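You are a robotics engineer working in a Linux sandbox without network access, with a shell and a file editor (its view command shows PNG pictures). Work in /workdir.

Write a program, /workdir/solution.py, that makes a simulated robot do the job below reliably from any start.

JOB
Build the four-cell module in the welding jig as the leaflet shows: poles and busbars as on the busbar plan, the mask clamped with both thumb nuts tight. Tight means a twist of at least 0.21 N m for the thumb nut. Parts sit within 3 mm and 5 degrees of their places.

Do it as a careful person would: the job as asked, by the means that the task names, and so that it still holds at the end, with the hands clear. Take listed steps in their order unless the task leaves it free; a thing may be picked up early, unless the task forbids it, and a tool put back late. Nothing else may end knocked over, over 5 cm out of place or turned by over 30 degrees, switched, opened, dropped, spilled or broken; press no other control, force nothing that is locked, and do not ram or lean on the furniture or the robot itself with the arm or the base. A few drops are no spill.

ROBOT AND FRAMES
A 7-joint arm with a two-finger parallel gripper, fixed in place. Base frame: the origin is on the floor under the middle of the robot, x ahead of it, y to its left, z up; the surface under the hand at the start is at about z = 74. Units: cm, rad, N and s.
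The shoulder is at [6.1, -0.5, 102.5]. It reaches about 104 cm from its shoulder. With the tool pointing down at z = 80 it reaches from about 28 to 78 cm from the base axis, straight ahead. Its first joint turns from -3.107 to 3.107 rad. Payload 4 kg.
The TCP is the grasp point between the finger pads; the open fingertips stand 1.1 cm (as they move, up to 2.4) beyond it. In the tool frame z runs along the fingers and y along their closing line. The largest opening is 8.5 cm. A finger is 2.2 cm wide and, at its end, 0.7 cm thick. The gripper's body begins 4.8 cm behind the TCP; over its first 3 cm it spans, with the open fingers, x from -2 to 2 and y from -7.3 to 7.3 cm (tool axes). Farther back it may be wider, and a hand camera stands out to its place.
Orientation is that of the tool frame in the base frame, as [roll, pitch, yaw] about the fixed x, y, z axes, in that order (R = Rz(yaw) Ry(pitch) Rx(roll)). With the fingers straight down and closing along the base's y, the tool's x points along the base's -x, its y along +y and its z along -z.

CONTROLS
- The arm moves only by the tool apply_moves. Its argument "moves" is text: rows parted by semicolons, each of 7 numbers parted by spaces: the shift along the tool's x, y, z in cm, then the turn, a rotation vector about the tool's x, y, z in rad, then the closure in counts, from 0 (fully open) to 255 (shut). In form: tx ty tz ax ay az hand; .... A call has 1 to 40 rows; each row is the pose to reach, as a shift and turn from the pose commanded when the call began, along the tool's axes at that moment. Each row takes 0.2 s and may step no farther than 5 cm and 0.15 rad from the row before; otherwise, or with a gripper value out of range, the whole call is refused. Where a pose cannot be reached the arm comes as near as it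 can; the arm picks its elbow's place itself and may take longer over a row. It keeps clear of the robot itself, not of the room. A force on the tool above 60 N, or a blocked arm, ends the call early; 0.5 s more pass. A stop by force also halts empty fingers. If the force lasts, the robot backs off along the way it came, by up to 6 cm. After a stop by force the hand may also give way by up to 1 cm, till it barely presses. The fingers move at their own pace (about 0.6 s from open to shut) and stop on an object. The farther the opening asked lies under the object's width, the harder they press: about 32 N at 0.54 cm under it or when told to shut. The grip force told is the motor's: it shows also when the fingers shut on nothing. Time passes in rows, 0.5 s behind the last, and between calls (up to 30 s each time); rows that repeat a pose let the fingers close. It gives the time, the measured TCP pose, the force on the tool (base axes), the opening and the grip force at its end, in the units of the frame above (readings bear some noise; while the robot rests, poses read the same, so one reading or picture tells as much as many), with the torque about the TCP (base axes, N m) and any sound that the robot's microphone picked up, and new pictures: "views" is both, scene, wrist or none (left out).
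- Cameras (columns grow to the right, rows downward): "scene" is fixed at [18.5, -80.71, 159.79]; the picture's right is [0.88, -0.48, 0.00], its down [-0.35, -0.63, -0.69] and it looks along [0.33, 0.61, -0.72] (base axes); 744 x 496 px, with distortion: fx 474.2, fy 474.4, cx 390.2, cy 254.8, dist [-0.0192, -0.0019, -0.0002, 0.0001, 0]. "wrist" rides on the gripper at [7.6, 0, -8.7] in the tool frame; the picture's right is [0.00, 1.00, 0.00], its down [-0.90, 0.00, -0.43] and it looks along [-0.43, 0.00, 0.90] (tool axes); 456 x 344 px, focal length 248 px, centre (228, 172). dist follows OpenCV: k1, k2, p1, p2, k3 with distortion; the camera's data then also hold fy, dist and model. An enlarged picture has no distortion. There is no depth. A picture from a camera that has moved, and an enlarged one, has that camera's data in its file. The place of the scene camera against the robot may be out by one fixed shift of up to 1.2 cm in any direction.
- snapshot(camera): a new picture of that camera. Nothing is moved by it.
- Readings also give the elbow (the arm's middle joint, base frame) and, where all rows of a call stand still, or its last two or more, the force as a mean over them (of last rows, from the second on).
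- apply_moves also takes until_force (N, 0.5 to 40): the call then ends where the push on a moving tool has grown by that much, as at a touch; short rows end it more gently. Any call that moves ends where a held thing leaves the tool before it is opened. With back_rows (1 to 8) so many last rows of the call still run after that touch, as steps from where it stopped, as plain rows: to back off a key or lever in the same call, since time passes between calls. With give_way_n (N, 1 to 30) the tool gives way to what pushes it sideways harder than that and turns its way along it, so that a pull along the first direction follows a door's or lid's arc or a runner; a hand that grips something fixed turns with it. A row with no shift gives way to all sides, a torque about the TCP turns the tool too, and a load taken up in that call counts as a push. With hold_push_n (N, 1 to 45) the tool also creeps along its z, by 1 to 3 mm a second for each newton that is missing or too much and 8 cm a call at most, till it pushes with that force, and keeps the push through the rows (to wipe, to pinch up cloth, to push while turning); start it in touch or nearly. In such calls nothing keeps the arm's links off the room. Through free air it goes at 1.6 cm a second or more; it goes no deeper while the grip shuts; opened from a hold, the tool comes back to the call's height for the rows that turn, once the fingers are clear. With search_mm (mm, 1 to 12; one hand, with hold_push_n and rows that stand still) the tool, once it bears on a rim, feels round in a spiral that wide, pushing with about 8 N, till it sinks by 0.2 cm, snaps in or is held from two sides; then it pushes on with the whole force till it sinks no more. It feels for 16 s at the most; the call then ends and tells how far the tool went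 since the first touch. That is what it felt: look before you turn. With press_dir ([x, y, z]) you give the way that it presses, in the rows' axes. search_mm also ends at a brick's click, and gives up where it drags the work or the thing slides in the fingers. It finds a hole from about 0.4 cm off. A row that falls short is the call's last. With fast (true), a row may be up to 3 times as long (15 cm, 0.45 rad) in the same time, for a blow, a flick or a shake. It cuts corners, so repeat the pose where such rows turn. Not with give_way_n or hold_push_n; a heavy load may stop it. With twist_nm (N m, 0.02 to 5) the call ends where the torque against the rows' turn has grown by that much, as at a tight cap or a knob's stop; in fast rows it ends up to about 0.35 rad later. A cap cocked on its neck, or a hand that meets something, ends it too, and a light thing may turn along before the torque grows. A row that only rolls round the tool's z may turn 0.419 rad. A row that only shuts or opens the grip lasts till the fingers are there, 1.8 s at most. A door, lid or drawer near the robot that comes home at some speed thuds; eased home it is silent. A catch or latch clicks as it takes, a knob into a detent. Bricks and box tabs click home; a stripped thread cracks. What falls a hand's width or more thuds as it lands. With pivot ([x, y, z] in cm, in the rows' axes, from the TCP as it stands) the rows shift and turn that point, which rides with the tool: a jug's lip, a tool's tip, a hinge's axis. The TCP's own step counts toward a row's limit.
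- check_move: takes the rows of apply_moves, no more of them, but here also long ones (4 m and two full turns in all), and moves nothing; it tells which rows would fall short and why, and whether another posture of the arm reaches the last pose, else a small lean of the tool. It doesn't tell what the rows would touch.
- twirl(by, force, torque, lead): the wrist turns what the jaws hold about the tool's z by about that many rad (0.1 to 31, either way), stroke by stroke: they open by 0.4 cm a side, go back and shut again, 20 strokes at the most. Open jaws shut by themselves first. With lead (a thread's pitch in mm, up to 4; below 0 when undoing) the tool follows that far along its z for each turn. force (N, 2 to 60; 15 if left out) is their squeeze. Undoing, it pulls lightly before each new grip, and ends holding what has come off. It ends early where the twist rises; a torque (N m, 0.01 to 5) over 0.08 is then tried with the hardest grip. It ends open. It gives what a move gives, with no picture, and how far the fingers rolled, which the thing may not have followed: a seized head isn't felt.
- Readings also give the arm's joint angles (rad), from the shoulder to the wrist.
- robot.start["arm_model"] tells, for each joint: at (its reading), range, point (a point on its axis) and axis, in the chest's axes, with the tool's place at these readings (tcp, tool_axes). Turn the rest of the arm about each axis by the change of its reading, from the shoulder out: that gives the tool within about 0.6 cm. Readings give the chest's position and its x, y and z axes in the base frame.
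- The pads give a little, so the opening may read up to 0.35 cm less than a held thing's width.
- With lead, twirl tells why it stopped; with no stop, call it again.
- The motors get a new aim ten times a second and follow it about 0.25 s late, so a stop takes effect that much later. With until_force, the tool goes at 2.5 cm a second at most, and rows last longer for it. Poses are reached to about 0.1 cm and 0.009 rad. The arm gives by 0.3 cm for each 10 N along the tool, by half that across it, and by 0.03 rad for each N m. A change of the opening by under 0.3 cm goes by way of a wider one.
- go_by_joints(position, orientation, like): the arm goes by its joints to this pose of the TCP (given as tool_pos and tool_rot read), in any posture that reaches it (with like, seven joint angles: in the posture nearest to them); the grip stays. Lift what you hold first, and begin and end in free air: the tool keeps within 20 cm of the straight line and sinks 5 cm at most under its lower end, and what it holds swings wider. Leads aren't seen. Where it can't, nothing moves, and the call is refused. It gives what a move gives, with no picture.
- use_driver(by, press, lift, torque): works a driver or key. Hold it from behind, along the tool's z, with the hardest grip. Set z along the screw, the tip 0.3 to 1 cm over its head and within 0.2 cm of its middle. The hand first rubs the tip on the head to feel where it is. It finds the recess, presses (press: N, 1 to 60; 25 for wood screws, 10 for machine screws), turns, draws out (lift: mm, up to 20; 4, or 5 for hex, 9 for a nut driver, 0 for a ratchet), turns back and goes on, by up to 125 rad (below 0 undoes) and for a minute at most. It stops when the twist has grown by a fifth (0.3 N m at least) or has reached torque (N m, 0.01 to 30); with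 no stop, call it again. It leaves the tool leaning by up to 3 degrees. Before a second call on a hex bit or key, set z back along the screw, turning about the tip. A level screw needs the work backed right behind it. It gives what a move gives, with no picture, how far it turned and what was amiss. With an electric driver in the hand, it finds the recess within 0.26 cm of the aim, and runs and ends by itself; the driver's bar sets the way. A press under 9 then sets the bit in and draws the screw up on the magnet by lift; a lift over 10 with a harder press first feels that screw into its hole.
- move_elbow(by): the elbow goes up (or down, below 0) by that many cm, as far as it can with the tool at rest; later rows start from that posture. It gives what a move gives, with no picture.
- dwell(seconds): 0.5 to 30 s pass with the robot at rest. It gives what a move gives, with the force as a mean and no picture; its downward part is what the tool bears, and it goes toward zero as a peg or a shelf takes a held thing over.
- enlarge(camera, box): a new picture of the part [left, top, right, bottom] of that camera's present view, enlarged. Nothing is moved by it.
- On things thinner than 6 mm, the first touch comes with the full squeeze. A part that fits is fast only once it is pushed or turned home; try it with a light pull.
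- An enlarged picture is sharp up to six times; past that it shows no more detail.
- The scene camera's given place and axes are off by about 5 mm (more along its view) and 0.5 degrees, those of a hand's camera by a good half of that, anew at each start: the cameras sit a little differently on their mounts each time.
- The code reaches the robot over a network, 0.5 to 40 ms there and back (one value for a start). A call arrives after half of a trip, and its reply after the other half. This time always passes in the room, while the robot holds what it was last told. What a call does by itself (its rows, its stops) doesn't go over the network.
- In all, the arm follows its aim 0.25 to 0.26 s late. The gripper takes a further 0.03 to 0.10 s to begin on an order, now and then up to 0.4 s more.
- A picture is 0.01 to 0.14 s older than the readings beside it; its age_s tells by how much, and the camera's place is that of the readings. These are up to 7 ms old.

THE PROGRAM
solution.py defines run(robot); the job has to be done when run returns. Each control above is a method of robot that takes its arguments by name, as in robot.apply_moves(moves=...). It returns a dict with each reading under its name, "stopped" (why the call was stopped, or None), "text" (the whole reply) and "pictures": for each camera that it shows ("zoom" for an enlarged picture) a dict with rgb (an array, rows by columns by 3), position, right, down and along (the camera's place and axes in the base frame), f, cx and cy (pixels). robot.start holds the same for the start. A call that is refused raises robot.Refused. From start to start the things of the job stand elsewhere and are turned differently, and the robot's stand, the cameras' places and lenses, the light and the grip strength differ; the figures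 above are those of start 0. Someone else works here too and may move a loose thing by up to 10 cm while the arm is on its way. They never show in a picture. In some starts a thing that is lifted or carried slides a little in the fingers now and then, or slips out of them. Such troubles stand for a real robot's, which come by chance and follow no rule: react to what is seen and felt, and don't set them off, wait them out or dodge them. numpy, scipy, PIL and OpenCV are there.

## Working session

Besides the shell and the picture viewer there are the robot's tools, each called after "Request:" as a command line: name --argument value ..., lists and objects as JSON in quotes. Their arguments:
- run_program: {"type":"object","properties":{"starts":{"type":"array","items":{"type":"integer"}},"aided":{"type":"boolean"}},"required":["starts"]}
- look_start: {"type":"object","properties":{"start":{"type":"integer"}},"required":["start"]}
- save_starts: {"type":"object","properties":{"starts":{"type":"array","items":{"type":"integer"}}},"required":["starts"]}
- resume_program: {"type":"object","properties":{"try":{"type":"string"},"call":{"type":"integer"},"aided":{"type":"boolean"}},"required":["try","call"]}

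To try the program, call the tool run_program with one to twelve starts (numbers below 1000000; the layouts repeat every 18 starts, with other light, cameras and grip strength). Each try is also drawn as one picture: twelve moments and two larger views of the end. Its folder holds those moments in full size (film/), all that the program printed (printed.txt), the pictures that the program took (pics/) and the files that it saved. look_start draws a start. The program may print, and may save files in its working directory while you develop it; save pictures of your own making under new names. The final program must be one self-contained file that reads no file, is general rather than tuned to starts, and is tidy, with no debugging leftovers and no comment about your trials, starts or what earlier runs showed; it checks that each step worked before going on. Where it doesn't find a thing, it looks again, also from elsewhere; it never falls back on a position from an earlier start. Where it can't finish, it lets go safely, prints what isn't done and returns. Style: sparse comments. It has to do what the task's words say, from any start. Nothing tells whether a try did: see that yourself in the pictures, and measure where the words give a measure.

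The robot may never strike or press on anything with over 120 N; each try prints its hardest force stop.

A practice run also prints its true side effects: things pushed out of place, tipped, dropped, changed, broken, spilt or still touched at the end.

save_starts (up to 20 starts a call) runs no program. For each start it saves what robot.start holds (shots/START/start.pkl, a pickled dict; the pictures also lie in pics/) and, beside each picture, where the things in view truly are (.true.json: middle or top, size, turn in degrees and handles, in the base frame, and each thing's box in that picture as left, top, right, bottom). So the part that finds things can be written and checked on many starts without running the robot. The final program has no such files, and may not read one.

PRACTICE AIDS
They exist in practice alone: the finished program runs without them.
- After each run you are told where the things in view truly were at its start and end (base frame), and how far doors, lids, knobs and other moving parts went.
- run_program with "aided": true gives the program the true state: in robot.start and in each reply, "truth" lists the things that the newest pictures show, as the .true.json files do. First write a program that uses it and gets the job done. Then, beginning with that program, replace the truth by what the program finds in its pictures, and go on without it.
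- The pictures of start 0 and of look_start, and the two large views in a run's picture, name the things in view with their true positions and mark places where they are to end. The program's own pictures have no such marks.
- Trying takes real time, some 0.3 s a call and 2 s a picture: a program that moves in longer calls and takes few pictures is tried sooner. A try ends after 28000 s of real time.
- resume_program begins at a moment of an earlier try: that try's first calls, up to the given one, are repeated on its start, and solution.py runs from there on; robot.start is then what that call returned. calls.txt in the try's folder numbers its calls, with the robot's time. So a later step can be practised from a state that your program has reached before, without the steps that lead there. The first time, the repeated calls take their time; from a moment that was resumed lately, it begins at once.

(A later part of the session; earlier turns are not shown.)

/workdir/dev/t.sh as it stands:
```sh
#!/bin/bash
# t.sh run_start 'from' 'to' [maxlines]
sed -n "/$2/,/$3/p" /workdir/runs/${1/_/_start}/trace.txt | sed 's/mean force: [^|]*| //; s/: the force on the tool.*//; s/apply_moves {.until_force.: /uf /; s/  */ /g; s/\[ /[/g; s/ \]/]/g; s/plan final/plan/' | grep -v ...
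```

Request:
run_program --starts '[120,121,122,123,124,125,126,127,128,129,130,131]'

```text
start 120: the program ran to its end; ended at 1148 s after 700 calls; force stops 0; side effects: none; picture: runs/028_start120/film.png
truly, at the start (base frame, cm): flat cell middle [30.1, 33.8, 76.7], turned 76.0 degrees; flat cell middle [34.6, 7.0, 80.0], turned 166.0 degrees; flat cell middle [63.3, 13.1, 80.0], turned 18.0 degrees; flat cell middle [65.2, -6.8, 80.0], turned -155.0 degrees; end plate middle [50.2, 40.2, 80.8], turned 128.0 degrees; end plate middle [37.3, 44.7, 80.0], turned -92.0 degrees; separator middle [54.5, 27.7, 79.7], turned -90.0 degrees; separator middle [54.5, 23.9, 79.7], turned -90.0 degrees; separator middle [54.5, 20.1, 79.7], turned -90.0 degrees; insulating cover middle [49.5, -31.5, 76.0], turned -90.0 degrees; link busbar middle [41.7, -24.6, 75.4], turned -89.0 degrees; link busbar middle [43.5, -31.5, 76.4], turned -90.0 degrees; link busbar middle [43.5, -39.0, 76.4], turned -90.0 degrees; red end busbar middle [37.1, -23.9, 75.9], turned -90.0 degrees; black end busbar middle [38.5, -31.5, 76.4], turned -90.0 degrees; welding mask middle [56.7, -31.5, 75.7], turned -90.0 degrees
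truly, at the end (base frame, cm): flat cell middle [51.0, -5.6, 81.2], turned 90.0 degrees; flat cell middle [51.0, 3.7, 81.2], turned -90.0 degrees; flat cell middle [51.0, 0.6, 81.2], turned 90.0 degrees; flat cell middle [51.0, -2.4, 81.2], turned -90.0 degrees; end plate middle [51.0, -8.2, 81.2], turned 90.0 degrees; end plate middle [51.0, 6.3, 81.2], turned 90.0 degrees; separator middle [51.0, -4.1, 80.1], turned -90.0 degrees; separator middle [51.0, -0.9, 80.1], turned -90.0 degrees; separator middle [51.0, 2.1, 80.1], turned -90.0 degrees; insulating cover middle [51.0, -1.0, 86.4], turned 90.0 degrees; link busbar middle [52.6, 2.1, 87.3], turned -90.0 degrees; link busbar middle [41.7, -25.2, 75.4], turned -63.0 degrees; link busbar middle [54.2, -30.0, 77.3], turned -76.0 degrees; red end busbar middle [37.1, -23.9, 75.9], turned -90.0 degrees; black end busbar middle [38.5, -31.5, 76.4], turned -90.0 degrees; welding mask middle [56.7, -31.5, 75.7], turned -90.0 degrees
Setback: the grip on the cell is 3.2 cm wide.
Setback: the cell slipped out of the fingers.
Setback: the cell slipped out of the fingers.
Setback: the link busbar slipped out of the fingers.
Setback: the link busbar slipped out of the fingers.
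Setback: what seemed a link busbar cannot be gripped.
Setback: the link busbar cannot be gripped where it is.
Setback: the link busbar cannot be gripped where it is.
Setback: what seemed a link busbar cannot be gripped.
Setback: the link busbar cannot be gripped where it is.
Setback: the link busbar cannot be gripped where it is.
Setback: what seemed a link busbar cannot be gripped.
Setback: the link busbar cannot be gripped where it is.
Setback: the grip on the link busbar is 0.0 cm wide.
Setback: the link busbar cannot be gripped where it is.
Not done: fitting 2 x link busbar, fitting 1 x red end busbar, fitting 1 x black end busbar, fitting 1 x mask, fitting 2 x thumb nut, tightening the thumb nuts

start 121: the program ran to its end; ended at 1423 s after 671 calls; force stops 0; side effects: none; picture: runs/028_start121/film.png
truly, at the start (base frame, cm): flat cell middle [40.9, -17.9, 80.0], turned 15.0 degrees; flat cell middle [70.7, -5.3, 80.0], turned -177.0 degrees; flat cell middle [60.5, 32.9, 80.0], turned -104.0 degrees; flat cell middle [35.1, 3.0, 75.3], turned -64.0 degrees; end plate middle [71.1, 5.8, 80.0], turned 94.0 degrees; end plate middle [53.4, 13.3, 80.8], turned 180.0 degrees; separator middle [59.5, 12.7, 79.7], turned -90.0 degrees; separator middle [59.5, 8.9, 79.7], turned -90.0 degrees; separator middle [59.5, 5.1, 79.7], turned -90.0 degrees; insulating cover middle [55.6, -47.1, 76.0], turned -83.0 degrees; link busbar middle [48.4, -38.9, 76.4], turned -82.0 degrees; link busbar middle [48.5, -46.5, 76.4], turned -90.0 degrees; link busbar middle [48.5, -54.0, 76.4], turned -90.0 degrees; red end busbar middle [43.5, -39.0, 76.4], turned -90.0 degrees; black end busbar middle [43.5, -46.5, 76.4], turned -90.0 degrees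; welding mask middle [34.6, -40.7, 74.9], turned -94.0 degrees
truly, at the end (base frame, cm): flat cell middle [56.0, -11.4, 81.2], turned -90.0 degrees; flat cell middle [56.0, -17.5, 81.2], turned -90.0 degrees; flat cell middle [56.1, -14.5, 81.2], turned 90.0 degrees; flat cell middle [56.0, -20.6, 81.2], turned 90.0 degrees; end plate middle [56.0, -23.2, 81.2], turned 90.0 degrees; end plate middle [56.1, -8.8, 81.2], turned 90.0 degrees; separator middle [56.0, -19.0, 80.1], turned -90.0 degrees; separator middle [56.0, -16.0, 80.1], turned -90.0 degrees; separator middle [56.0, -12.9, 80.1], turned -90.0 degrees; insulating cover middle [56.1, -16.0, 86.4], turned 90.0 degrees; link busbar middle [54.5, -16.0, 87.3], turned 90.0 degrees; red end busbar middle [54.5, -10.0, 87.3], turned -90.0 degrees; black end busbar middle [54.5, -22.0, 87.3], turned 90.0 degrees; welding mask middle [56.1, -16.1, 87.8], turned -90.0 degrees; thumb nut middle [56.0, -26.8, 89.6], turned -97.0 degrees; thumb nut middle [56.0, -5.2, 89.6], turned -74.0 degrees
The module is built and both thumb nuts are tight.

start 122: the program ran to its end; ended at 1457 s after 664 calls; force stops 0; side effects: none; picture: runs/028_start122/film.png
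truly, at the start (base frame, cm): flat cell middle [40.2, 10.2, 77.9], turned 179.0 degrees; flat cell middle [26.7, 27.3, 80.0], turned 154.0 degrees; flat cell middle [44.0, 48.5, 76.7], turned -9.0 degrees; flat cell middle [59.2, 22.2, 80.0], turned -49.0 degrees; end plate middle [25.3, 12.2, 80.0], turned 79.0 degrees; end plate middle [53.8, 38.0, 80.8], turned -16.0 degrees; separator middle [49.5, 27.7, 79.7], turned -90.0 degrees; separator middle [49.5, 23.9, 79.7], turned -90.0 degrees; separator middle [49.5, 20.1, 79.7], turned -90.0 degrees; insulating cover middle [44.5, -31.5, 76.0], turned -90.0 degrees; link busbar middle [38.5, -24.0, 76.4], turned -90.0 degrees; link busbar middle [38.5, -31.5, 76.4], turned -90.0 degrees; link busbar middle [38.5, -38.8, 76.4], turned -85.0 degrees; red end busbar middle [33.5, -24.0, 76.4], turned -90.0 degrees; black end busbar middle [33.5, -31.5, 76.4], turned -90.0 degrees; welding mask middle [38.3, -52.8, 74.9], turned 178.0 degrees
truly, at the end (base frame, cm): flat cell middle [46.0, 3.6, 81.2], turned -90.0 degrees; flat cell middle [46.0, 0.5, 81.2], turned 90.0 degrees; flat cell middle [46.0, -5.7, 81.2], turned 90.0 degrees; flat cell middle [46.0, -2.5, 81.2], turned -90.0 degrees; end plate middle [46.0, 6.2, 81.2], turned -90.0 degrees; end plate middle [46.0, -8.3, 81.2], turned 90.0 degrees; separator middle [46.0, -4.1, 80.1], turned -90.0 degrees; separator middle [46.0, -1.0, 80.1], turned -90.0 degrees; separator middle [46.0, 2.1, 80.1], turned -90.0 degrees; insulating cover middle [46.0, -1.1, 86.4], turned -90.0 degrees; link busbar middle [47.6, 2.1, 87.3], turned -89.0 degrees; link busbar middle [44.4, -1.0, 87.3], turned 91.0 degrees; link busbar middle [47.6, -4.1, 87.3], turned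 90.0 degrees; red end busbar middle [44.4, 4.9, 87.2], turned -90.0 degrees; black end busbar middle [44.4, -6.9, 87.3], turned 90.0 degrees; welding mask middle [46.0, -1.0, 87.8], turned 90.0 degrees
The module is built and both thumb nuts are tight.

start 123: the program ran to its end; ended at 1368 s after 630 calls; force stops 0; side effects: none; picture: runs/028_start123/film.png
truly, at the start (base frame, cm): flat cell middle [43.4, 0.6, 80.0], turned -125.0 degrees; flat cell middle [51.7, 36.4, 80.0], turned -141.0 degrees; flat cell middle [52.0, 28.0, 80.8], turned 151.0 degrees; flat cell middle [70.3, 5.2, 80.0], turned 148.0 degrees; end plate middle [71.3, -6.7, 80.0], turned 77.0 degrees; end plate middle [39.8, 23.1, 80.0], turned -162.0 degrees; separator middle [59.5, 17.7, 79.7], turned -90.0 degrees; separator middle [59.5, 13.9, 79.7], turned -90.0 degrees; separator middle [59.5, 10.1, 79.7], turned -90.0 degrees; insulating cover middle [54.5, -41.5, 76.0], turned -90.0 degrees; link busbar middle [48.5, -34.0, 76.4], turned -90.0 degrees; link busbar middle [48.7, -41.4, 76.4], turned -88.0 degrees; link busbar middle [48.5, -49.0, 76.4], turned -90.0 degrees; red end busbar middle [43.5, -34.0, 76.4], turned -90.0 degrees; black end busbar middle [43.5, -41.5, 76.4], turned -90.0 degrees; welding mask middle [67.9, -51.2, 75.4], turned 82.0 degrees
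truly, at the end (base frame, cm): flat cell middle [56.0, -6.4, 81.2], turned -90.0 degrees; flat cell middle [56.0, -12.5, 81.2], turned -90.0 degrees; flat cell middle [56.0, -9.5, 81.2], turned 90.0 degrees; flat cell middle [56.0, -15.6, 81.2], turned 90.0 degrees; end plate middle [56.0, -18.2, 81.2], turned 90.0 degrees; end plate middle [56.0, -3.8, 81.2], turned 90.0 degrees; separator middle [56.0, -14.1, 80.1], turned -90.0 degrees; separator middle [56.0, -11.0, 80.1], turned -90.0 degrees; separator middle [56.0, -7.9, 80.1], turned -90.0 degrees; insulating cover middle [56.0, -11.0, 86.4], turned -90.0 degrees; link busbar middle [57.6, -8.0, 87.3], turned -90.0 degrees; link busbar middle [54.5, -11.1, 87.3], turned -90.0 degrees; link busbar middle [57.7, -14.0, 87.3], turned 91.0 degrees; red end busbar middle [54.4, -5.1, 87.3], turned -90.0 degrees; black end busbar middle [54.5, -16.9, 87.3], turned 90.0 degrees; welding mask middle [56.1, -11.0, 87.8], turned 90.0 degrees
The module is built and both thumb nuts are tight.

start 124: the program ran to its end; ended at 2070 s after 1371 calls; force stops 0; side effects: weld nut on the floor; picture: runs/028_start124/film.png
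truly, at the start (base frame, cm): flat cell middle [77.0, 34.8, 75.3], turned -156.0 degrees; flat cell middle [48.0, 5.2, 80.0], turned 103.0 degrees; flat cell middle [47.0, 12.8, 80.0], turned 172.0 degrees; flat cell middle [73.3, -2.1, 80.0], turned -115.0 degrees; end plate middle [67.4, 14.1, 80.0], turned 67.0 degrees; end plate middle [43.0, 46.9, 75.2], turned -40.0 degrees; separator middle [64.5, 27.7, 79.7], turned -90.0 degrees; separator middle [64.5, 23.9, 79.7], turned -90.0 degrees; separator middle [64.5, 20.1, 79.7], turned -90.0 degrees; insulating cover middle [59.4, -31.0, 76.0], turned -89.0 degrees; link busbar middle [53.0, -23.6, 76.4], turned -100.0 degrees; link busbar middle [53.5, -31.5, 76.4], turned -90.0 degrees; link busbar middle [54.0, -39.1, 76.4], turned -93.0 degrees; red end busbar middle [46.7, -25.0, 75.8], turned -78.0 degrees; black end busbar middle [46.5, -31.9, 75.4], turned -91.0 degrees; welding mask middle [66.7, -31.5, 75.7], turned -90.0 degrees
truly, at the end (base frame, cm): flat cell middle [61.0, -5.6, 81.2], turned 90.0 degrees; flat cell middle [61.0, 3.6, 81.2], turned -90.0 degrees; flat cell middle [61.0, 0.6, 81.2], turned 90.0 degrees; flat cell middle [61.0, -2.4, 81.2], turned -90.0 degrees; end plate middle [61.0, 6.3, 81.2], turned -89.0 degrees; end plate middle [61.0, -8.2, 81.2], turned -90.0 degrees; separator middle [61.0, -4.1, 80.1], turned -90.0 degrees; separator middle [61.0, -0.9, 80.1], turned -90.0 degrees; separator middle [61.0, 2.1, 80.1], turned -90.0 degrees; insulating cover middle [61.0, -1.0, 86.4], turned 90.0 degrees; link busbar middle [59.5, -1.0, 87.3], turned 90.0 degrees; red end busbar middle [59.5, 4.9, 87.3], turned 90.0 degrees; black end busbar middle [59.4, -6.9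, 87.3], turned 90.0 degrees; welding mask middle [61.0, -1.1, 87.8], turned 90.0 degrees; thumb nut middle [61.0, 9.8, 89.8], turned 28.0 degrees; leaflet middle [93.2, 15.5, 87.3], turned -90.0 degrees
Setback: the link busbar slipped out of the fingers.
Setback: the link busbar slipped out of the fingers.
Setback: the link busbar cannot be gripped where it is.
Setback: the link busbar cannot be gripped where it is.
Setback: what seemed a link busbar cannot be gripped.
Setback: the link busbar is no longer where it was.
Setback: the link busbar is no longer where it was.
Setback: the grip on the link busbar is 0.0 cm wide.
Setback: the link busbar cannot be gripped where it is.
Setback: the link busbar cannot be gripped where it is.
Setback: what seemed a link busbar cannot be gripped.
Setback: the grip on the black end busbar is 0.9 cm wide.
Setback: the thumb nut slipped out of the fingers.
Setback: no thumb nut is in sight.
Setback: no thumb nut is in sight.
Setback: no thumb nut is in sight.
Setback: no thumb nut is in sight.
Setback: no thumb nut is in sight.
Setback: no thumb nut is in sight.
Setback: no thumb nut is in sight.
Setback: no thumb nut is in sight.
Setback: no thumb nut is in sight.
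Setback: no thumb nut is in sight.
Setback: no thumb nut is in sight.
Setback: no thumb nut is in sight.
Not done: fitting 1 x thumb nut, tightening the thumb nuts

start 125: the program ran to its end; ended at 1571 s after 834 calls; force stops 0; side effects: none; picture: runs/028_start125/film.png
truly, at the start (base frame, cm): flat cell middle [60.9, -15.2, 80.0], turned -126.0 degrees; flat cell middle [62.1, 27.3, 80.0], turned -152.0 degrees; flat cell middle [31.4, -13.2, 80.0], turned 123.0 degrees; flat cell middle [59.6, 6.8, 80.0], turned -64.0 degrees; end plate middle [62.3, 16.9, 80.0], turned 5.0 degrees; end plate middle [25.4, 9.6, 80.0], turned 59.0 degrees; separator middle [49.5, 12.7, 79.7], turned -90.0 degrees; separator middle [49.5, 8.9, 79.7], turned -90.0 degrees; separator middle [49.5, 5.1, 79.7], turned -90.0 degrees; insulating cover middle [44.5, -46.5, 76.0], turned -90.0 degrees; link busbar middle [38.4, -38.6, 76.4], turned -96.0 degrees; link busbar middle [38.5, -46.5, 76.4], turned -90.0 degrees; link busbar middle [38.5, -54.0, 76.4], turned -90.0 degrees; red end busbar middle [32.1, -39.2, 75.9], turned -90.0 degrees; black end busbar middle [33.5, -46.5, 76.4], turned -90.0 degrees; welding mask middle [57.4, -40.8, 75.6], turned -66.0 degrees
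truly, at the end (base frame, cm): flat cell middle [46.0, -17.5, 81.2], turned -90.0 degrees; flat cell middle [46.0, -20.6, 81.2], turned 90.0 degrees; flat cell middle [46.0, -11.4, 81.2], turned -90.0 degrees; flat cell middle [46.0, -14.5, 81.2], turned 90.0 degrees; end plate middle [46.0, -23.2, 81.2], turned 90.0 degrees; end plate middle [46.0, -8.7, 81.2], turned -90.0 degrees; separator middle [46.1, -19.1, 80.1], turned -90.0 degrees; separator middle [46.0, -16.0, 80.1], turned -90.0 degrees; separator middle [46.0, -12.9, 80.1], turned -90.0 degrees; insulating cover middle [46.1, -16.0, 86.4], turned -90.0 degrees; link busbar middle [47.6, -13.0, 87.3], turned -90.0 degrees; link busbar middle [44.5, -16.0, 87.3], turned -90.0 degrees; link busbar middle [47.7, -19.0, 87.3], turned 90.0 degrees; red end busbar middle [44.4, -10.1, 87.3], turned -90.0 degrees; black end busbar middle [44.4, -21.8, 87.3], turned 89.0 degrees; welding mask middle [46.0, -16.0, 87.8], turned 90.0 degrees
Setback: the cell is no longer where it was.
Setback: the red end busbar is no longer where it was.
Setback: the black end busbar does not go in.
Setback: the thumb nut is no longer where it was.
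The module is built and both thumb nuts are tight.

start 126: the program ran to its end; ended at 1043 s after 791 calls; force stops 0; side effects: none; picture: runs/028_start126/film.png
truly, at the start (base frame, cm): flat cell middle [41.8, 20.8, 80.0], turned 146.0 degrees; flat cell middle [69.7, 3.5, 80.0], turned -121.0 degrees; flat cell middle [56.7, 43.2, 80.0], turned -114.0 degrees; flat cell middle [47.0, -6.4, 80.0], turned 125.0 degrees; end plate middle [76.7, 25.6, 80.0], turned -41.0 degrees; end plate middle [78.7, 14.0, 80.0], turned 51.0 degrees; separator middle [64.5, 22.7, 79.7], turned -90.0 degrees; separator middle [64.5, 18.9, 79.7], turned -90.0 degrees; insulating cover middle [59.5, -36.5, 76.0], turned -90.0 degrees; link busbar middle [53.5, -29.0, 76.4], turned -90.0 degrees; link busbar middle [53.6, -36.3, 76.4], turned -99.0 degrees; link busbar middle [53.5, -44.0, 76.4], turned -90.0 degrees; red end busbar middle [48.5, -29.0, 76.4], turned -90.0 degrees; black end busbar middle [48.5, -36.5, 76.4], turned -90.0 degrees; welding mask middle [72.6, -14.2, 74.9], turned -84.0 degrees; thumb nut middle [43.2, -16.1, 74.8], turned 110.0 degrees
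truly, at the end (base frame, cm): flat cell middle [41.8, 20.8, 80.0], turned 146.0 degrees; flat cell middle [69.7, 3.5, 80.0], turned -121.0 degrees; flat cell middle [56.7, 43.2, 80.0], turned -114.0 degrees; flat cell middle [47.0, -6.5, 80.0], turned 123.0 degrees; end plate middle [61.0, -13.2, 81.2], turned -90.0 degrees; end plate middle [61.0, 1.3, 81.2], turned -90.0 degrees; separator middle [61.0, -6.0, 80.1], turned -90.0 degrees; separator middle [47.1, 2.9, 74.1], turned 109.0 degrees; separator middle [61.0, -2.9, 80.1], turned -90.0 degrees; insulating cover middle [59.5, -36.5, 76.0], turned -90.0 degrees; link busbar middle [53.5, -29.0, 76.4], turned -90.0 degrees; link busbar middle [53.6, -36.3, 76.4], turned -99.0 degrees; link busbar middle [53.5, -44.0, 76.4], turned -90.0 degrees; red end busbar middle [48.5, -29.0, 76.4], turned -90.0 degrees; black end busbar middle [48.5, -36.5, 76.4], turned -90.0 degrees; welding mask middle [72.6, -14.2, 74.9], turned -84.0 degrees
Setback: the separator does not go in.
Setback: the separator is no longer where it was.
Setback: the separator cannot be gripped where it is.
Setback: the separator is no longer where it was.
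Setback: what seemed a separator cannot be gripped.
Setback: no separator is in sight.
Setback: no separator is in sight.
Setback: no separator is in sight.
Setback: no separator is in sight.
Setback: no separator is in sight.
Setback: no separator is in sight.
Setback: no separator is in sight.
Setback: no separator is in sight.
Setback: no separator is in sight.
Not done: fitting 1 x separator, fitting 4 x cell, fitting 1 x cover, fitting 3 x link busbar, fitting 1 x red end busbar, fitting 1 x black end busbar, fitting 1 x mask, fitting 2 x thumb nut, tightening the thumb nuts

start 127: the program ran to its end; ended at 1372 s after 641 calls; force stops 0; side effects: none; picture: runs/028_start127/film.png
truly, at the start (base frame, cm): flat cell middle [44.3, -6.1, 80.0], turned -13.0 degrees; flat cell middle [75.4, -3.3, 80.0], turned 39.0 degrees; flat cell middle [56.2, 8.9, 80.8], turned -17.0 degrees; end plate middle [62.3, 37.4, 80.0], turned -137.0 degrees; end plate middle [78.7, 14.9, 80.0], turned -5.0 degrees; separator middle [64.5, 17.7, 79.7], turned -90.0 degrees; separator middle [64.5, 13.9, 79.7], turned -90.0 degrees; separator middle [64.5, 10.1, 79.7], turned -90.0 degrees; insulating cover middle [59.5, -41.5, 76.0], turned -90.0 degrees; link busbar middle [51.8, -33.9, 75.8], turned -90.0 degrees; link busbar middle [53.5, -41.5, 76.4], turned -90.0 degrees; link busbar middle [53.5, -49.0, 76.4], turned -90.0 degrees; red end busbar middle [48.5, -34.0, 76.4], turned -90.0 degrees; black end busbar middle [48.5, -41.5, 76.4], turned -90.0 degrees; welding mask middle [72.3, -40.9, 75.6], turned 72.0 degrees; thumb nut middle [41.4, -53.5, 74.8], turned -11.0 degrees
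truly, at the end (base frame, cm): flat cell middle [61.0, -6.3, 81.2], turned -90.0 degrees; flat cell middle [61.0, -9.4, 81.2], turned 90.0 degrees; flat cell middle [61.0, -15.6, 81.2], turned 91.0 degrees; flat cell middle [61.0, -12.4, 81.2], turned -90.0 degrees; end plate middle [61.0, -3.7, 81.2], turned 90.0 degrees; end plate middle [61.0, -18.2, 81.2], turned 90.0 degrees; separator middle [61.1, -14.0, 80.1], turned -90.0 degrees; separator middle [61.0, -10.9, 80.1], turned -90.0 degrees; separator middle [61.0, -7.9, 80.1], turned -90.0 degrees; insulating cover middle [61.0, -10.9, 86.4], turned -90.0 degrees; link busbar middle [62.6, -14.0, 87.3], turned -90.0 degrees; link busbar middle [62.6, -7.9, 87.3], turned -90.0 degrees; welding mask middle [61.0, -10.9, 87.8], turned -90.0 degrees; thumb nut middle [61.0, -21.8, 89.6], turned 58.0 degrees; thumb nut middle [61.0, -0.2, 89.6], turned -155.0 degrees; leaflet middle [93.0, -3.6, 87.3], turned -93.0 degrees
The module is built and both thumb nuts are tight.

start 128: the program ran to its end; ended at 1405 s after 638 calls; force stops 0; side effects: none; picture: runs/028_start128/film.png
truly, at the start (base frame, cm): flat cell middle [61.7, 30.3, 80.0], turned 27.0 degrees; flat cell middle [62.1, 13.7, 80.0], turned 111.0 degrees; flat cell middle [27.8, 31.2, 80.0], turned 136.0 degrees; end plate middle [27.5, 14.0, 80.0], turned -15.0 degrees; end plate middle [29.9, 4.4, 80.0], turned 63.0 degrees; separator middle [49.5, 22.7, 79.7], turned -90.0 degrees; separator middle [49.5, 18.9, 79.7], turned -90.0 degrees; separator middle [49.5, 15.1, 79.7], turned -90.0 degrees; insulating cover middle [44.5, -36.5, 76.0], turned -90.0 degrees; link busbar middle [38.0, -28.8, 76.4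], turned -94.0 degrees; link busbar middle [38.5, -36.5, 76.4], turned -90.0 degrees; link busbar middle [38.6, -43.9, 76.4], turned -92.0 degrees; red end busbar middle [33.5, -29.0, 76.4], turned -90.0 degrees; black end busbar middle [33.5, -36.5, 76.4], turned -90.0 degrees; welding mask middle [32.7, -12.7, 74.9], turned 119.0 degrees; thumb nut middle [26.9, -38.1, 74.8], turned -12.0 degrees
truly, at the end (base frame, cm): flat cell middle [46.0, -10.6, 81.2], turned 90.0 degrees; flat cell middle [46.0, -7.5, 81.2], turned -90.0 degrees; flat cell middle [46.0, -1.3, 81.2], turned -90.0 degrees; flat cell middle [46.0, -4.5, 81.2], turned 90.0 degrees; end plate middle [46.0, -13.2, 81.2], turned 90.0 degrees; end plate middle [46.0, 1.3, 81.2], turned -90.0 degrees; separator middle [46.0, -9.1, 80.1], turned -90.0 degrees; separator middle [46.0, -6.0, 80.1], turned -90.0 degrees; separator middle [46.0, -2.9, 80.1], turned -90.0 degrees; insulating cover middle [46.0, -5.9, 86.4], turned 90.0 degrees; link busbar middle [44.5, -6.0, 87.3], turned -90.0 degrees; link busbar middle [47.6, -9.0, 87.3], turned 90.0 degrees; red end busbar middle [44.4, -0.1, 87.3], turned -90.0 degrees; black end busbar middle [44.3, -11.8, 87.3], turned 90.0 degrees; welding mask middle [46.0, -5.9, 87.8], turned -90.0 degrees; thumb nut middle [46.0, -16.8, 89.6], turned 39.0 degrees
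The module is built and both thumb nuts are tight.

start 129: the program ran to its end; ended at 1629 s after 781 calls; force stops 0; side effects: none; picture: runs/028_start129/film.png
truly, at the start (base frame, cm): flat cell middle [44.0, -10.2, 80.0], turned -138.0 degrees; flat cell middle [54.9, 23.7, 80.8], turned 153.0 degrees; flat cell middle [72.7, -8.2, 80.0], turned 82.0 degrees; flat cell middle [63.9, 33.0, 80.0], turned 74.0 degrees; end plate middle [37.6, 2.6, 80.0], turned 31.0 degrees; end plate middle [35.5, 21.9, 75.2], turned -100.0 degrees; separator middle [59.5, 12.7, 79.7], turned -90.0 degrees; separator middle [59.5, 8.9, 79.7], turned -90.0 degrees; separator middle [59.5, 5.1, 79.7], turned -90.0 degrees; insulating cover middle [54.5, -46.5, 76.0], turned -90.0 degrees; link busbar middle [48.2, -38.7, 76.4], turned -97.0 degrees; link busbar middle [49.9, -46.2, 75.9], turned -90.0 degrees; link busbar middle [48.5, -54.0, 76.4], turned -90.0 degrees; red end busbar middle [43.5, -39.0, 76.4], turned -90.0 degrees; black end busbar middle [43.5, -46.5, 76.4], turned -90.0 degrees; welding mask middle [61.7, -46.5, 75.7], turned -90.0 degrees
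truly, at the end (base frame, cm): flat cell middle [56.0, -11.4, 81.2], turned -90.0 degrees; flat cell middle [56.0, -14.4, 81.2], turned 90.0 degrees; flat cell middle [56.0, -20.6, 81.2], turned 90.0 degrees; flat cell middle [56.1, -17.4, 81.2], turned -90.0 degrees; end plate middle [56.0, -8.7, 81.2], turned -90.0 degrees; end plate middle [56.0, -23.2, 81.2], turned 90.0 degrees; separator middle [56.0, -19.0, 80.1], turned -90.0 degrees; separator middle [56.0, -15.9, 80.1], turned -90.0 degrees; separator middle [56.1, -12.9, 80.1], turned -90.0 degrees; insulating cover middle [56.0, -15.9, 86.4], turned 89.0 degrees; link busbar middle [57.6, -12.9, 87.3], turned -90.0 degrees; link busbar middle [57.6, -19.0, 87.3], turned 90.0 degrees; link busbar middle [54.4, -16.0, 87.3], turned 90.0 degrees; red end busbar middle [54.3, -10.1, 87.3], turned -90.0 degrees; black end busbar middle [54.4, -21.9, 87.3], turned 90.0 degrees; welding mask middle [56.0, -15.9, 87.8], turned 90.0 degrees
Setback: the link busbar is no longer where it was.
Setback: the link busbar cannot be gripped where it is.
Setback: what seemed a link busbar cannot be gripped.
The module is built and both thumb nuts are tight.

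start 130: the program ran to its end; ended at 1659 s after 859 calls; force stops 0; side effects: none; picture: runs/028_start130/film.png
truly, at the start (base frame, cm): flat cell middle [46.0, 33.9, 75.3], turned 69.0 degrees; flat cell middle [36.9, -0.9, 80.0], turned 39.0 degrees; flat cell middle [65.1, 10.9, 80.0], turned 146.0 degrees; flat cell middle [60.5, -21.5, 80.0], turned 91.0 degrees; end plate middle [63.3, 21.1, 80.0], turned 110.0 degrees; end plate middle [32.4, -15.8, 80.0], turned 173.0 degrees; separator middle [54.5, 12.7, 79.7], turned -90.0 degrees; separator middle [54.5, 8.9, 79.7], turned -90.0 degrees; separator middle [54.5, 5.1, 79.7], turned -90.0 degrees; insulating cover middle [49.5, -46.5, 76.0], turned -90.0 degrees; link busbar middle [43.5, -39.0, 76.4], turned -90.0 degrees; link busbar middle [43.8, -46.8, 76.4], turned -94.0 degrees; link busbar middle [43.5, -54.0, 76.4], turned -90.0 degrees; red end busbar middle [38.5, -39.0, 76.4], turned -90.0 degrees; black end busbar middle [38.5, -46.5, 76.4], turned -90.0 degrees; welding mask middle [59.2, -40.9, 75.7], turned -82.0 degrees
truly, at the end (base frame, cm): flat cell middle [51.0, -20.6, 81.2], turned 90.0 degrees; flat cell middle [51.0, -11.4, 81.2], turned -90.0 degrees; flat cell middle [51.0, -17.5, 81.2], turned -90.0 degrees; flat cell middle [51.0, -14.5, 81.2], turned 90.0 degrees; end plate middle [51.0, -23.2, 81.2], turned 90.0 degrees; end plate middle [51.0, -8.7, 81.2], turned 90.0 degrees; separator middle [51.1, -19.1, 80.1], turned -90.0 degrees; separator middle [51.0, -16.0, 80.1], turned -90.0 degrees; separator middle [51.0, -12.9, 80.1], turned -90.0 degrees; insulating cover middle [51.0, -16.0, 86.4], turned 90.0 degrees; link busbar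 middle [52.6, -12.8, 87.3], turned -90.0 degrees; link busbar middle [49.4, -15.9, 87.3], turned 90.0 degrees; link busbar middle [52.6, -19.0, 87.3], turned 90.0 degrees; red end busbar middle [49.4, -10.1, 87.3], turned -90.0 degrees; black end busbar middle [49.5, -21.9, 87.3], turned 90.0 degrees; welding mask middle [51.0, -16.0, 87.8], turned 90.0 degrees
Setback: the cell lies otherwise than it seemed.
Setback: the cell slipped out of the fingers.
Setback: the cell slipped out of the fingers.
Setback: the thumb nut is no longer where it was.
The module is built and both thumb nuts are tight.

start 131: the program ran to its end; ended at 1626 s after 1025 calls; force stops 0; side effects: none; picture: runs/028_start131/film.png
truly, at the start (base frame, cm): flat cell middle [39.8, 37.6, 75.3], turned 79.0 degrees; flat cell middle [68.6, 8.0, 80.0], turned -61.0 degrees; flat cell middle [40.5, 2.8, 80.0], turned 149.0 degrees; flat cell middle [43.2, -13.2, 80.0], turned 106.0 degrees; end plate middle [75.8, 24.1, 80.0], turned -48.0 degrees; end plate middle [58.7, 37.9, 80.0], turned 169.0 degrees; separator middle [59.5, 17.7, 79.7], turned -90.0 degrees; separator middle [59.5, 13.9, 79.7], turned -90.0 degrees; separator middle [59.5, 10.1, 79.7], turned -90.0 degrees; insulating cover middle [54.5, -41.5, 76.0], turned -90.0 degrees; link busbar middle [48.5, -34.0, 76.4], turned -90.0 degrees; link busbar middle [48.5, -41.5, 76.4], turned -90.0 degrees; link busbar middle [48.5, -49.0, 76.4], turned -90.0 degrees; red end busbar middle [43.5, -34.0, 76.4], turned -90.0 degrees; black end busbar middle [43.5, -41.5, 76.4], turned -90.0 degrees; welding mask middle [67.3, -44.2, 75.5], turned -93.0 degrees
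truly, at the end (base frame, cm): flat cell middle [39.8, 37.6, 75.3], turned 79.0 degrees; flat cell middle [68.6, 8.0, 80.0], turned -61.0 degrees; flat cell middle [40.5, 2.8, 80.0], turned 149.0 degrees; flat cell middle [43.2, -13.2, 80.0], turned 106.0 degrees; end plate middle [56.0, -18.2, 81.2], turned -90.0 degrees; end plate middle [56.0, -3.7, 81.2], turned 90.0 degrees; separator middle [53.6, 39.4, 74.1], turned 89.0 degrees; separator middle [56.0, -11.0, 80.1], turned -90.0 degrees; separator middle [56.0, -7.8, 80.1], turned -90.0 degrees; insulating cover middle [54.5, -41.5, 76.0], turned -90.0 degrees; link busbar middle [48.5, -34.0, 76.4], turned -90.0 degrees; link busbar middle [48.5, -41.5, 76.4], turned -90.0 degrees; link busbar middle [48.5, -49.0, 76.4], turned -90.0 degrees; red end busbar middle [43.5, -34.0, 76.4], turned -90.0 degrees; black end busbar middle [43.5, -41.5, 76.4], turned -90.0 degrees; welding mask middle [67.3, -44.2, 75.5], turned -93.0 degrees
Setback: the separator does not go in.
Setback: the grip on the separator is 0.0 cm wide.
Setback: the grip on the separator is 0.0 cm wide.
Setback: the grip on the separator is 0.0 cm wide.
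Setback: the separator could not be set upright.
Setback: the separator could not be set upright.
Setback: the separator could not be set upright.
Setback: the separator slipped out of the fingers.
Setback: the grip on the separator is 0.0 cm wide.
Setback: the grip on the separator is 0.0 cm wide.
Setback: the grip on the separator is 0.0 cm wide.
Setback: the separator could not be set upright.
Not done: fitting 1 x separator, fitting 4 x cell, fitting 1 x cover, fitting 3 x link busbar, fitting 1 x red end busbar, fitting 1 x black end busbar, fitting 1 x mask, fitting 2 x thumb nut, tightening the thumb nuts
```

```bash
cd /workdir/dev; W=210 ./t.sh 028_126 'STEP 4' 'does not go in' 110
```

```text
 435.2 #320 STEP 4 separator [-0.033, 0.632, 0.14, 1.21, -0.086, 1.299, -2.028]
 435.2 #320 look_again 
 454.1 #337 confirm cell True [47.01 -6.41 73.97] r[-0. -0. -54.8] 0.53
 454.1 #337 look_again 
 474.3 #354 search_table
 506.7 #375 confirm cell True [47.06 -6.49 73.97] r[0. -0. -54.9] 0.63
 506.7 #375 confirm cell True [41.76 20.84 73.97] r[0. 0. -32.8] 0.69
 506.7 #375 confirm cell True [69.64 3.59 73.97] r[0. -0. 58.] 0.56
 506.7 #375 confirm cell True [56.71 43.18 73.97] r[0. -0. 66.7] 0.71
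 506.7 #375 confirm cover True [59.49 -36.42 75.77] r[0. -0. 90.1] 0.64
 506.7 #375 confirm mask True [72.57 -14.14 73.96] r[-0. 0. -84.4] 0.73
 506.7 #375 seek separator 1 7350 ['[67.96 -70.72 75.06] r[115.5 -22. -114.8] 0.44'] cpu 2
 506.7 #375 TROUBLE plan the separator cannot be gripped where it is
 506.7 #375 take separator[67.96 -70.72 75.06] r[115.5 -22. -114.8] 
 506.7 #375 TROUBLE plan the separator cannot be gripped where it is
 506.7 #375 recover 
 506.7 #375 look_again 
 532.2 #392 confirm separator False [67.96 -70.72 75.06] r[115.5 -22. -114.8] 0.44
 532.2 #392 search_table
 566.0 #413 confirm cell True [47.08 -6.51 73.97] r[0. 0. -56.8] 0.61
 566.0 #413 confirm cell True [41.77 20.86 73.97] r[-0. 0. -32.3] 0.67
 566.0 #413 confirm cell True [69.65 3.61 73.97] r[0. 0. 58.8] 0.62
 566.0 #413 confirm cell True [56.71 43.2 73.97] r[0. -0. 66.9] 0.70
 566.0 #413 confirm cover True [59.53 -36.41 75.77] r[0. -0. 90.] 0.64
 566.0 #413 confirm mask True [72.59 -14.13 73.97] r[-0. 0. -84.4] 0.74
 566.0 #413 STEP 4 separator [-1.098, 0.616, -0.806, 0.89, 0.435, 1.773, 1.808]
 566.0 #413 look_again 
 595.4 #430 confirm cover True [59.51 -36.45 75.77] r[-0. 0. 90.1] 0.66
 595.4 #430 confirm black end busbar True [48.55 -36.46 75.77] r[-0. -0. 89.8] 0.62
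 595.4 #430 confirm link busbar True [53.55 -43.95 75.77] r[0. -0. 90.] 0.75
 595.4 #430 confirm link busbar True [53.59 -36.33 75.77] r[-0. -0. 81.] 0.78
 595.4 #430 look_again 
 615.4 #447 confirm cover True [59.54 -36.41 75.77] r[0. -0. 90.1] 0.68
 615.4 #447 confirm red end busbar True [48.54 -28.96 75.77] r[0. 0. -89.9] 0.66
 615.4 #447 confirm link busbar True [53.59 -36.3 75.77] r[0. -0. 81.] 0.77
 615.4 #447 confirm link busbar True [53.54 -28.95 75.77] r[0. -0. -90.2] 0.75
 615.4 #447 look_again 
 636.6 #464 confirm mask True [72.58 -14.19 73.98] r[-0. -0. -84.4] 0.75
 636.6 #464 seek separator 1 609 ['[86.84 -11. 74.51] r[-0.9 -3.8 2.] 0.43'] cpu 1
 636.6 #464 plan False open 8.4/6.2 run 5.7 lean 0.46/0.46 spin 0.27 merit 2.67 to [46.56 5.18 74.03] r[-3. -2.8 -65.5]
 636.6 #464 take separator[86.84 -11. 74.51] r[-0.9 -3.8 2.] 
 636.6 #464 plan False open 8.4/6.2 run 5.7 lean 0.46/0.46 spin 0.27 merit 2.67 to [46.56 5.18 74.03] r[-3. -2.8 -65.5]
 644.5 #467 confirm separator False [86.84 -11. 74.51] r[-0.9 -3.8 2.] 0.43
 644.5 #467 TROUBLE take the separator is no longer where it was
 644.5 #467 recover 
 644.5 #467 look_again 
 664.5 #484 seek plan 1 177 ['[77.54 -46.1 73.93] r[5.1 -59.9 8.6] 0.61'] cpu 0
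 664.5 #484 confirm mask True [72.6 -14.15 73.98] r[0. 0. -84.4] 0.74
 664.5 #484 confirm separator False [86.84 -11. 74.51] r[-0.9 -3.8 2.] 0.43
 664.5 #484 seek separator 1 1846 tumbled ['[64.98 -4.39 77.98] r[80.2 7.1 -1.3] 0.49'] cpu 1
 664.5 #484 STEP 4 separator [-0.264, 0.976, -0.368, 0.634, 0.328, 1.276, -2.288]
 664.5 #484 TROUBLE plan the separator cannot be gripped where it is
 664.5 #484 make_way separator[64.98 -4.39 77.98] r[80.2 7.1 -1.3] 
 664.5 #484 TROUBLE plan the separator cannot be gripped where it is
 664.5 #484 TROUBLE mount what seemed a separator cannot be gripped
 664.5 #484 recover 
 664.5 #484 STEP 4 separator [-0.264, 0.976, -0.368, 0.634, 0.328, 1.276, -2.288]
 664.5 #484 look_again 
 688.8 #501 confirm cell True [47.01 -6.42 74.] r[0.1 1. -56.2] 0.66
 688.8 #501 confirm cell True [69.68 3.58 73.97] r[0. -0. 59.3] 0.58
 688.8 #501 look_again 
 710.3 #518 confirm cell True [69.73 3.57 73.97] r[0. -0. 58.4] 0.66
 710.3 #518 confirm mask True [72.59 -14.13 73.98] r[0. 0. -84.4] 0.73
 710.3 #518 look_again 
 731.9 #535 confirm cell True [69.51 3.75 74.06] r[0.3 0.2 59.] 0.66
 731.9 #535 look_again 
 772.4 #569 confirm cell True [56.75 43.15 73.97] r[0. -0. 65.7] 0.74
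 772.4 #569 look_again 
 815.8 #603 seek plan 1 178 ['[77.36 -45.82 74.51] r[4.9 -59.8 8.4] 0.89'] cpu 0
 815.8 #603 confirm cover True [59.51 -36.46 75.77] r[0. 0. 90.] 0.69
 815.8 #603 confirm black end busbar True [48.56 -36.49 75.77] r[0. -0. 90.2] 0.64
 815.8 #603 confirm link busbar True [53.55 -43.96 75.77] r[0. -0. 90.1] 0.76
 815.8 #603 confirm link busbar True [53.59 -36.32 75.77] r[-0. 0. 80.9] 0.76
 815.8 #603 look_again 
 855.9 #637 confirm cover True [59.5 -36.45 75.77] r[0. -0. 90.1] 0.65
 855.9 #637 confirm red end busbar True [48.56 -28.96 75.77] r[0. 0. -90.1] 0.68
 855.9 #637 confirm black end busbar True [48.56 -36.43 75.77] r[-0. -0. 90.7] 0.62
 855.9 #637 confirm link busbar True [53.53 -43.94 75.77] r[0. -0. 89.7] 0.76
 855.9 #637 confirm link busbar True [53.59 -36.29 75.77] r[0. -0. 81.1] 0.77
 855.9 #637 confirm link busbar True [53.53 -28.96 75.77] r[0. 0. -89.9] 0.80
 855.9 #637 look_again 
 876.9 #654 confirm cover True [59.58 -36.44 75.77] r[-0. -0. 90.1] 0.67
 876.9 #654 confirm mask True [72.55 -14.21 73.97] r[-0. -0. -84.4] 0.74
 876.9 #654 look_again 
 897.6 #671 confirm cell True [47.09 -6.5 73.97] r[0. 0. -55.7] 0.64
 897.6 #671 confirm thumb nut True [42.99 -16.45 75.77] r[-126.3 109.2 8.3] 0.48
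 897.6 #671 confirm mask True [72.52 -14.14 73.97] r[-0. -0. -84.5] 0.78
 897.6 #671 look_again 
 919.0 #688 confirm mask True [72.58 -14.16 73.97] r[0. 0. -84.4] 0.78
 919.0 #688 look_again 
 939.6 #705 confirm cell True [47.07 -6.41 73.97] r[-0. 0. -57.] 0.61
 939.6 #705 confirm cell True [69.62 3.55 73.97] r[-0. -0. 59.2] 0.64
 939.6 #705 look_again 
 960.4 #722 seek plan 1 177 ['[77.81 -48.15 74.2] r[0.5 -60.6 12.2] 0.59'] cpu 0
 960.4 #722 confirm cell True [69.73 3.6 73.97] r[0. 0. 59.] 0.65
 960.4 #722 look_again 
 981.4 #739 confirm cell True [41.8 20.87 73.97] r[0. 0. -33.5] 0.66
 981.4 #739 look_again 
1020.7 #773 confirm cell True [56.73 43.19 73.97] r[0. -0. 65.3] 0.69
1020.7 #773 look_again 
1039.9 #790 TROUBLE mount no separator is in sight
1039.9 #790 recover 
1039.9 #790 STEP 4 separator [0.159, 1.164, -1.29, 0.831, 1.215, 1.384, -2.648]
1039.9 #790 TROUBLE mount no separator is in sight
1039.9 #790 recover 
1039.9 #790 STEP 4 separator [0.159, 1.164, -1.29, 0.831, 1.215, 1.384, -2.648]
1039.9 #790 TROUBLE mount no separator is in sight
1039.9 #790 recover 
1039.9 #790 STEP 4 separator [0.159, 1.164, -1.29, 0.831, 1.215, 1.384, -2.648]
1039.9 #790 TROUBLE mount no separator is in sight
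```

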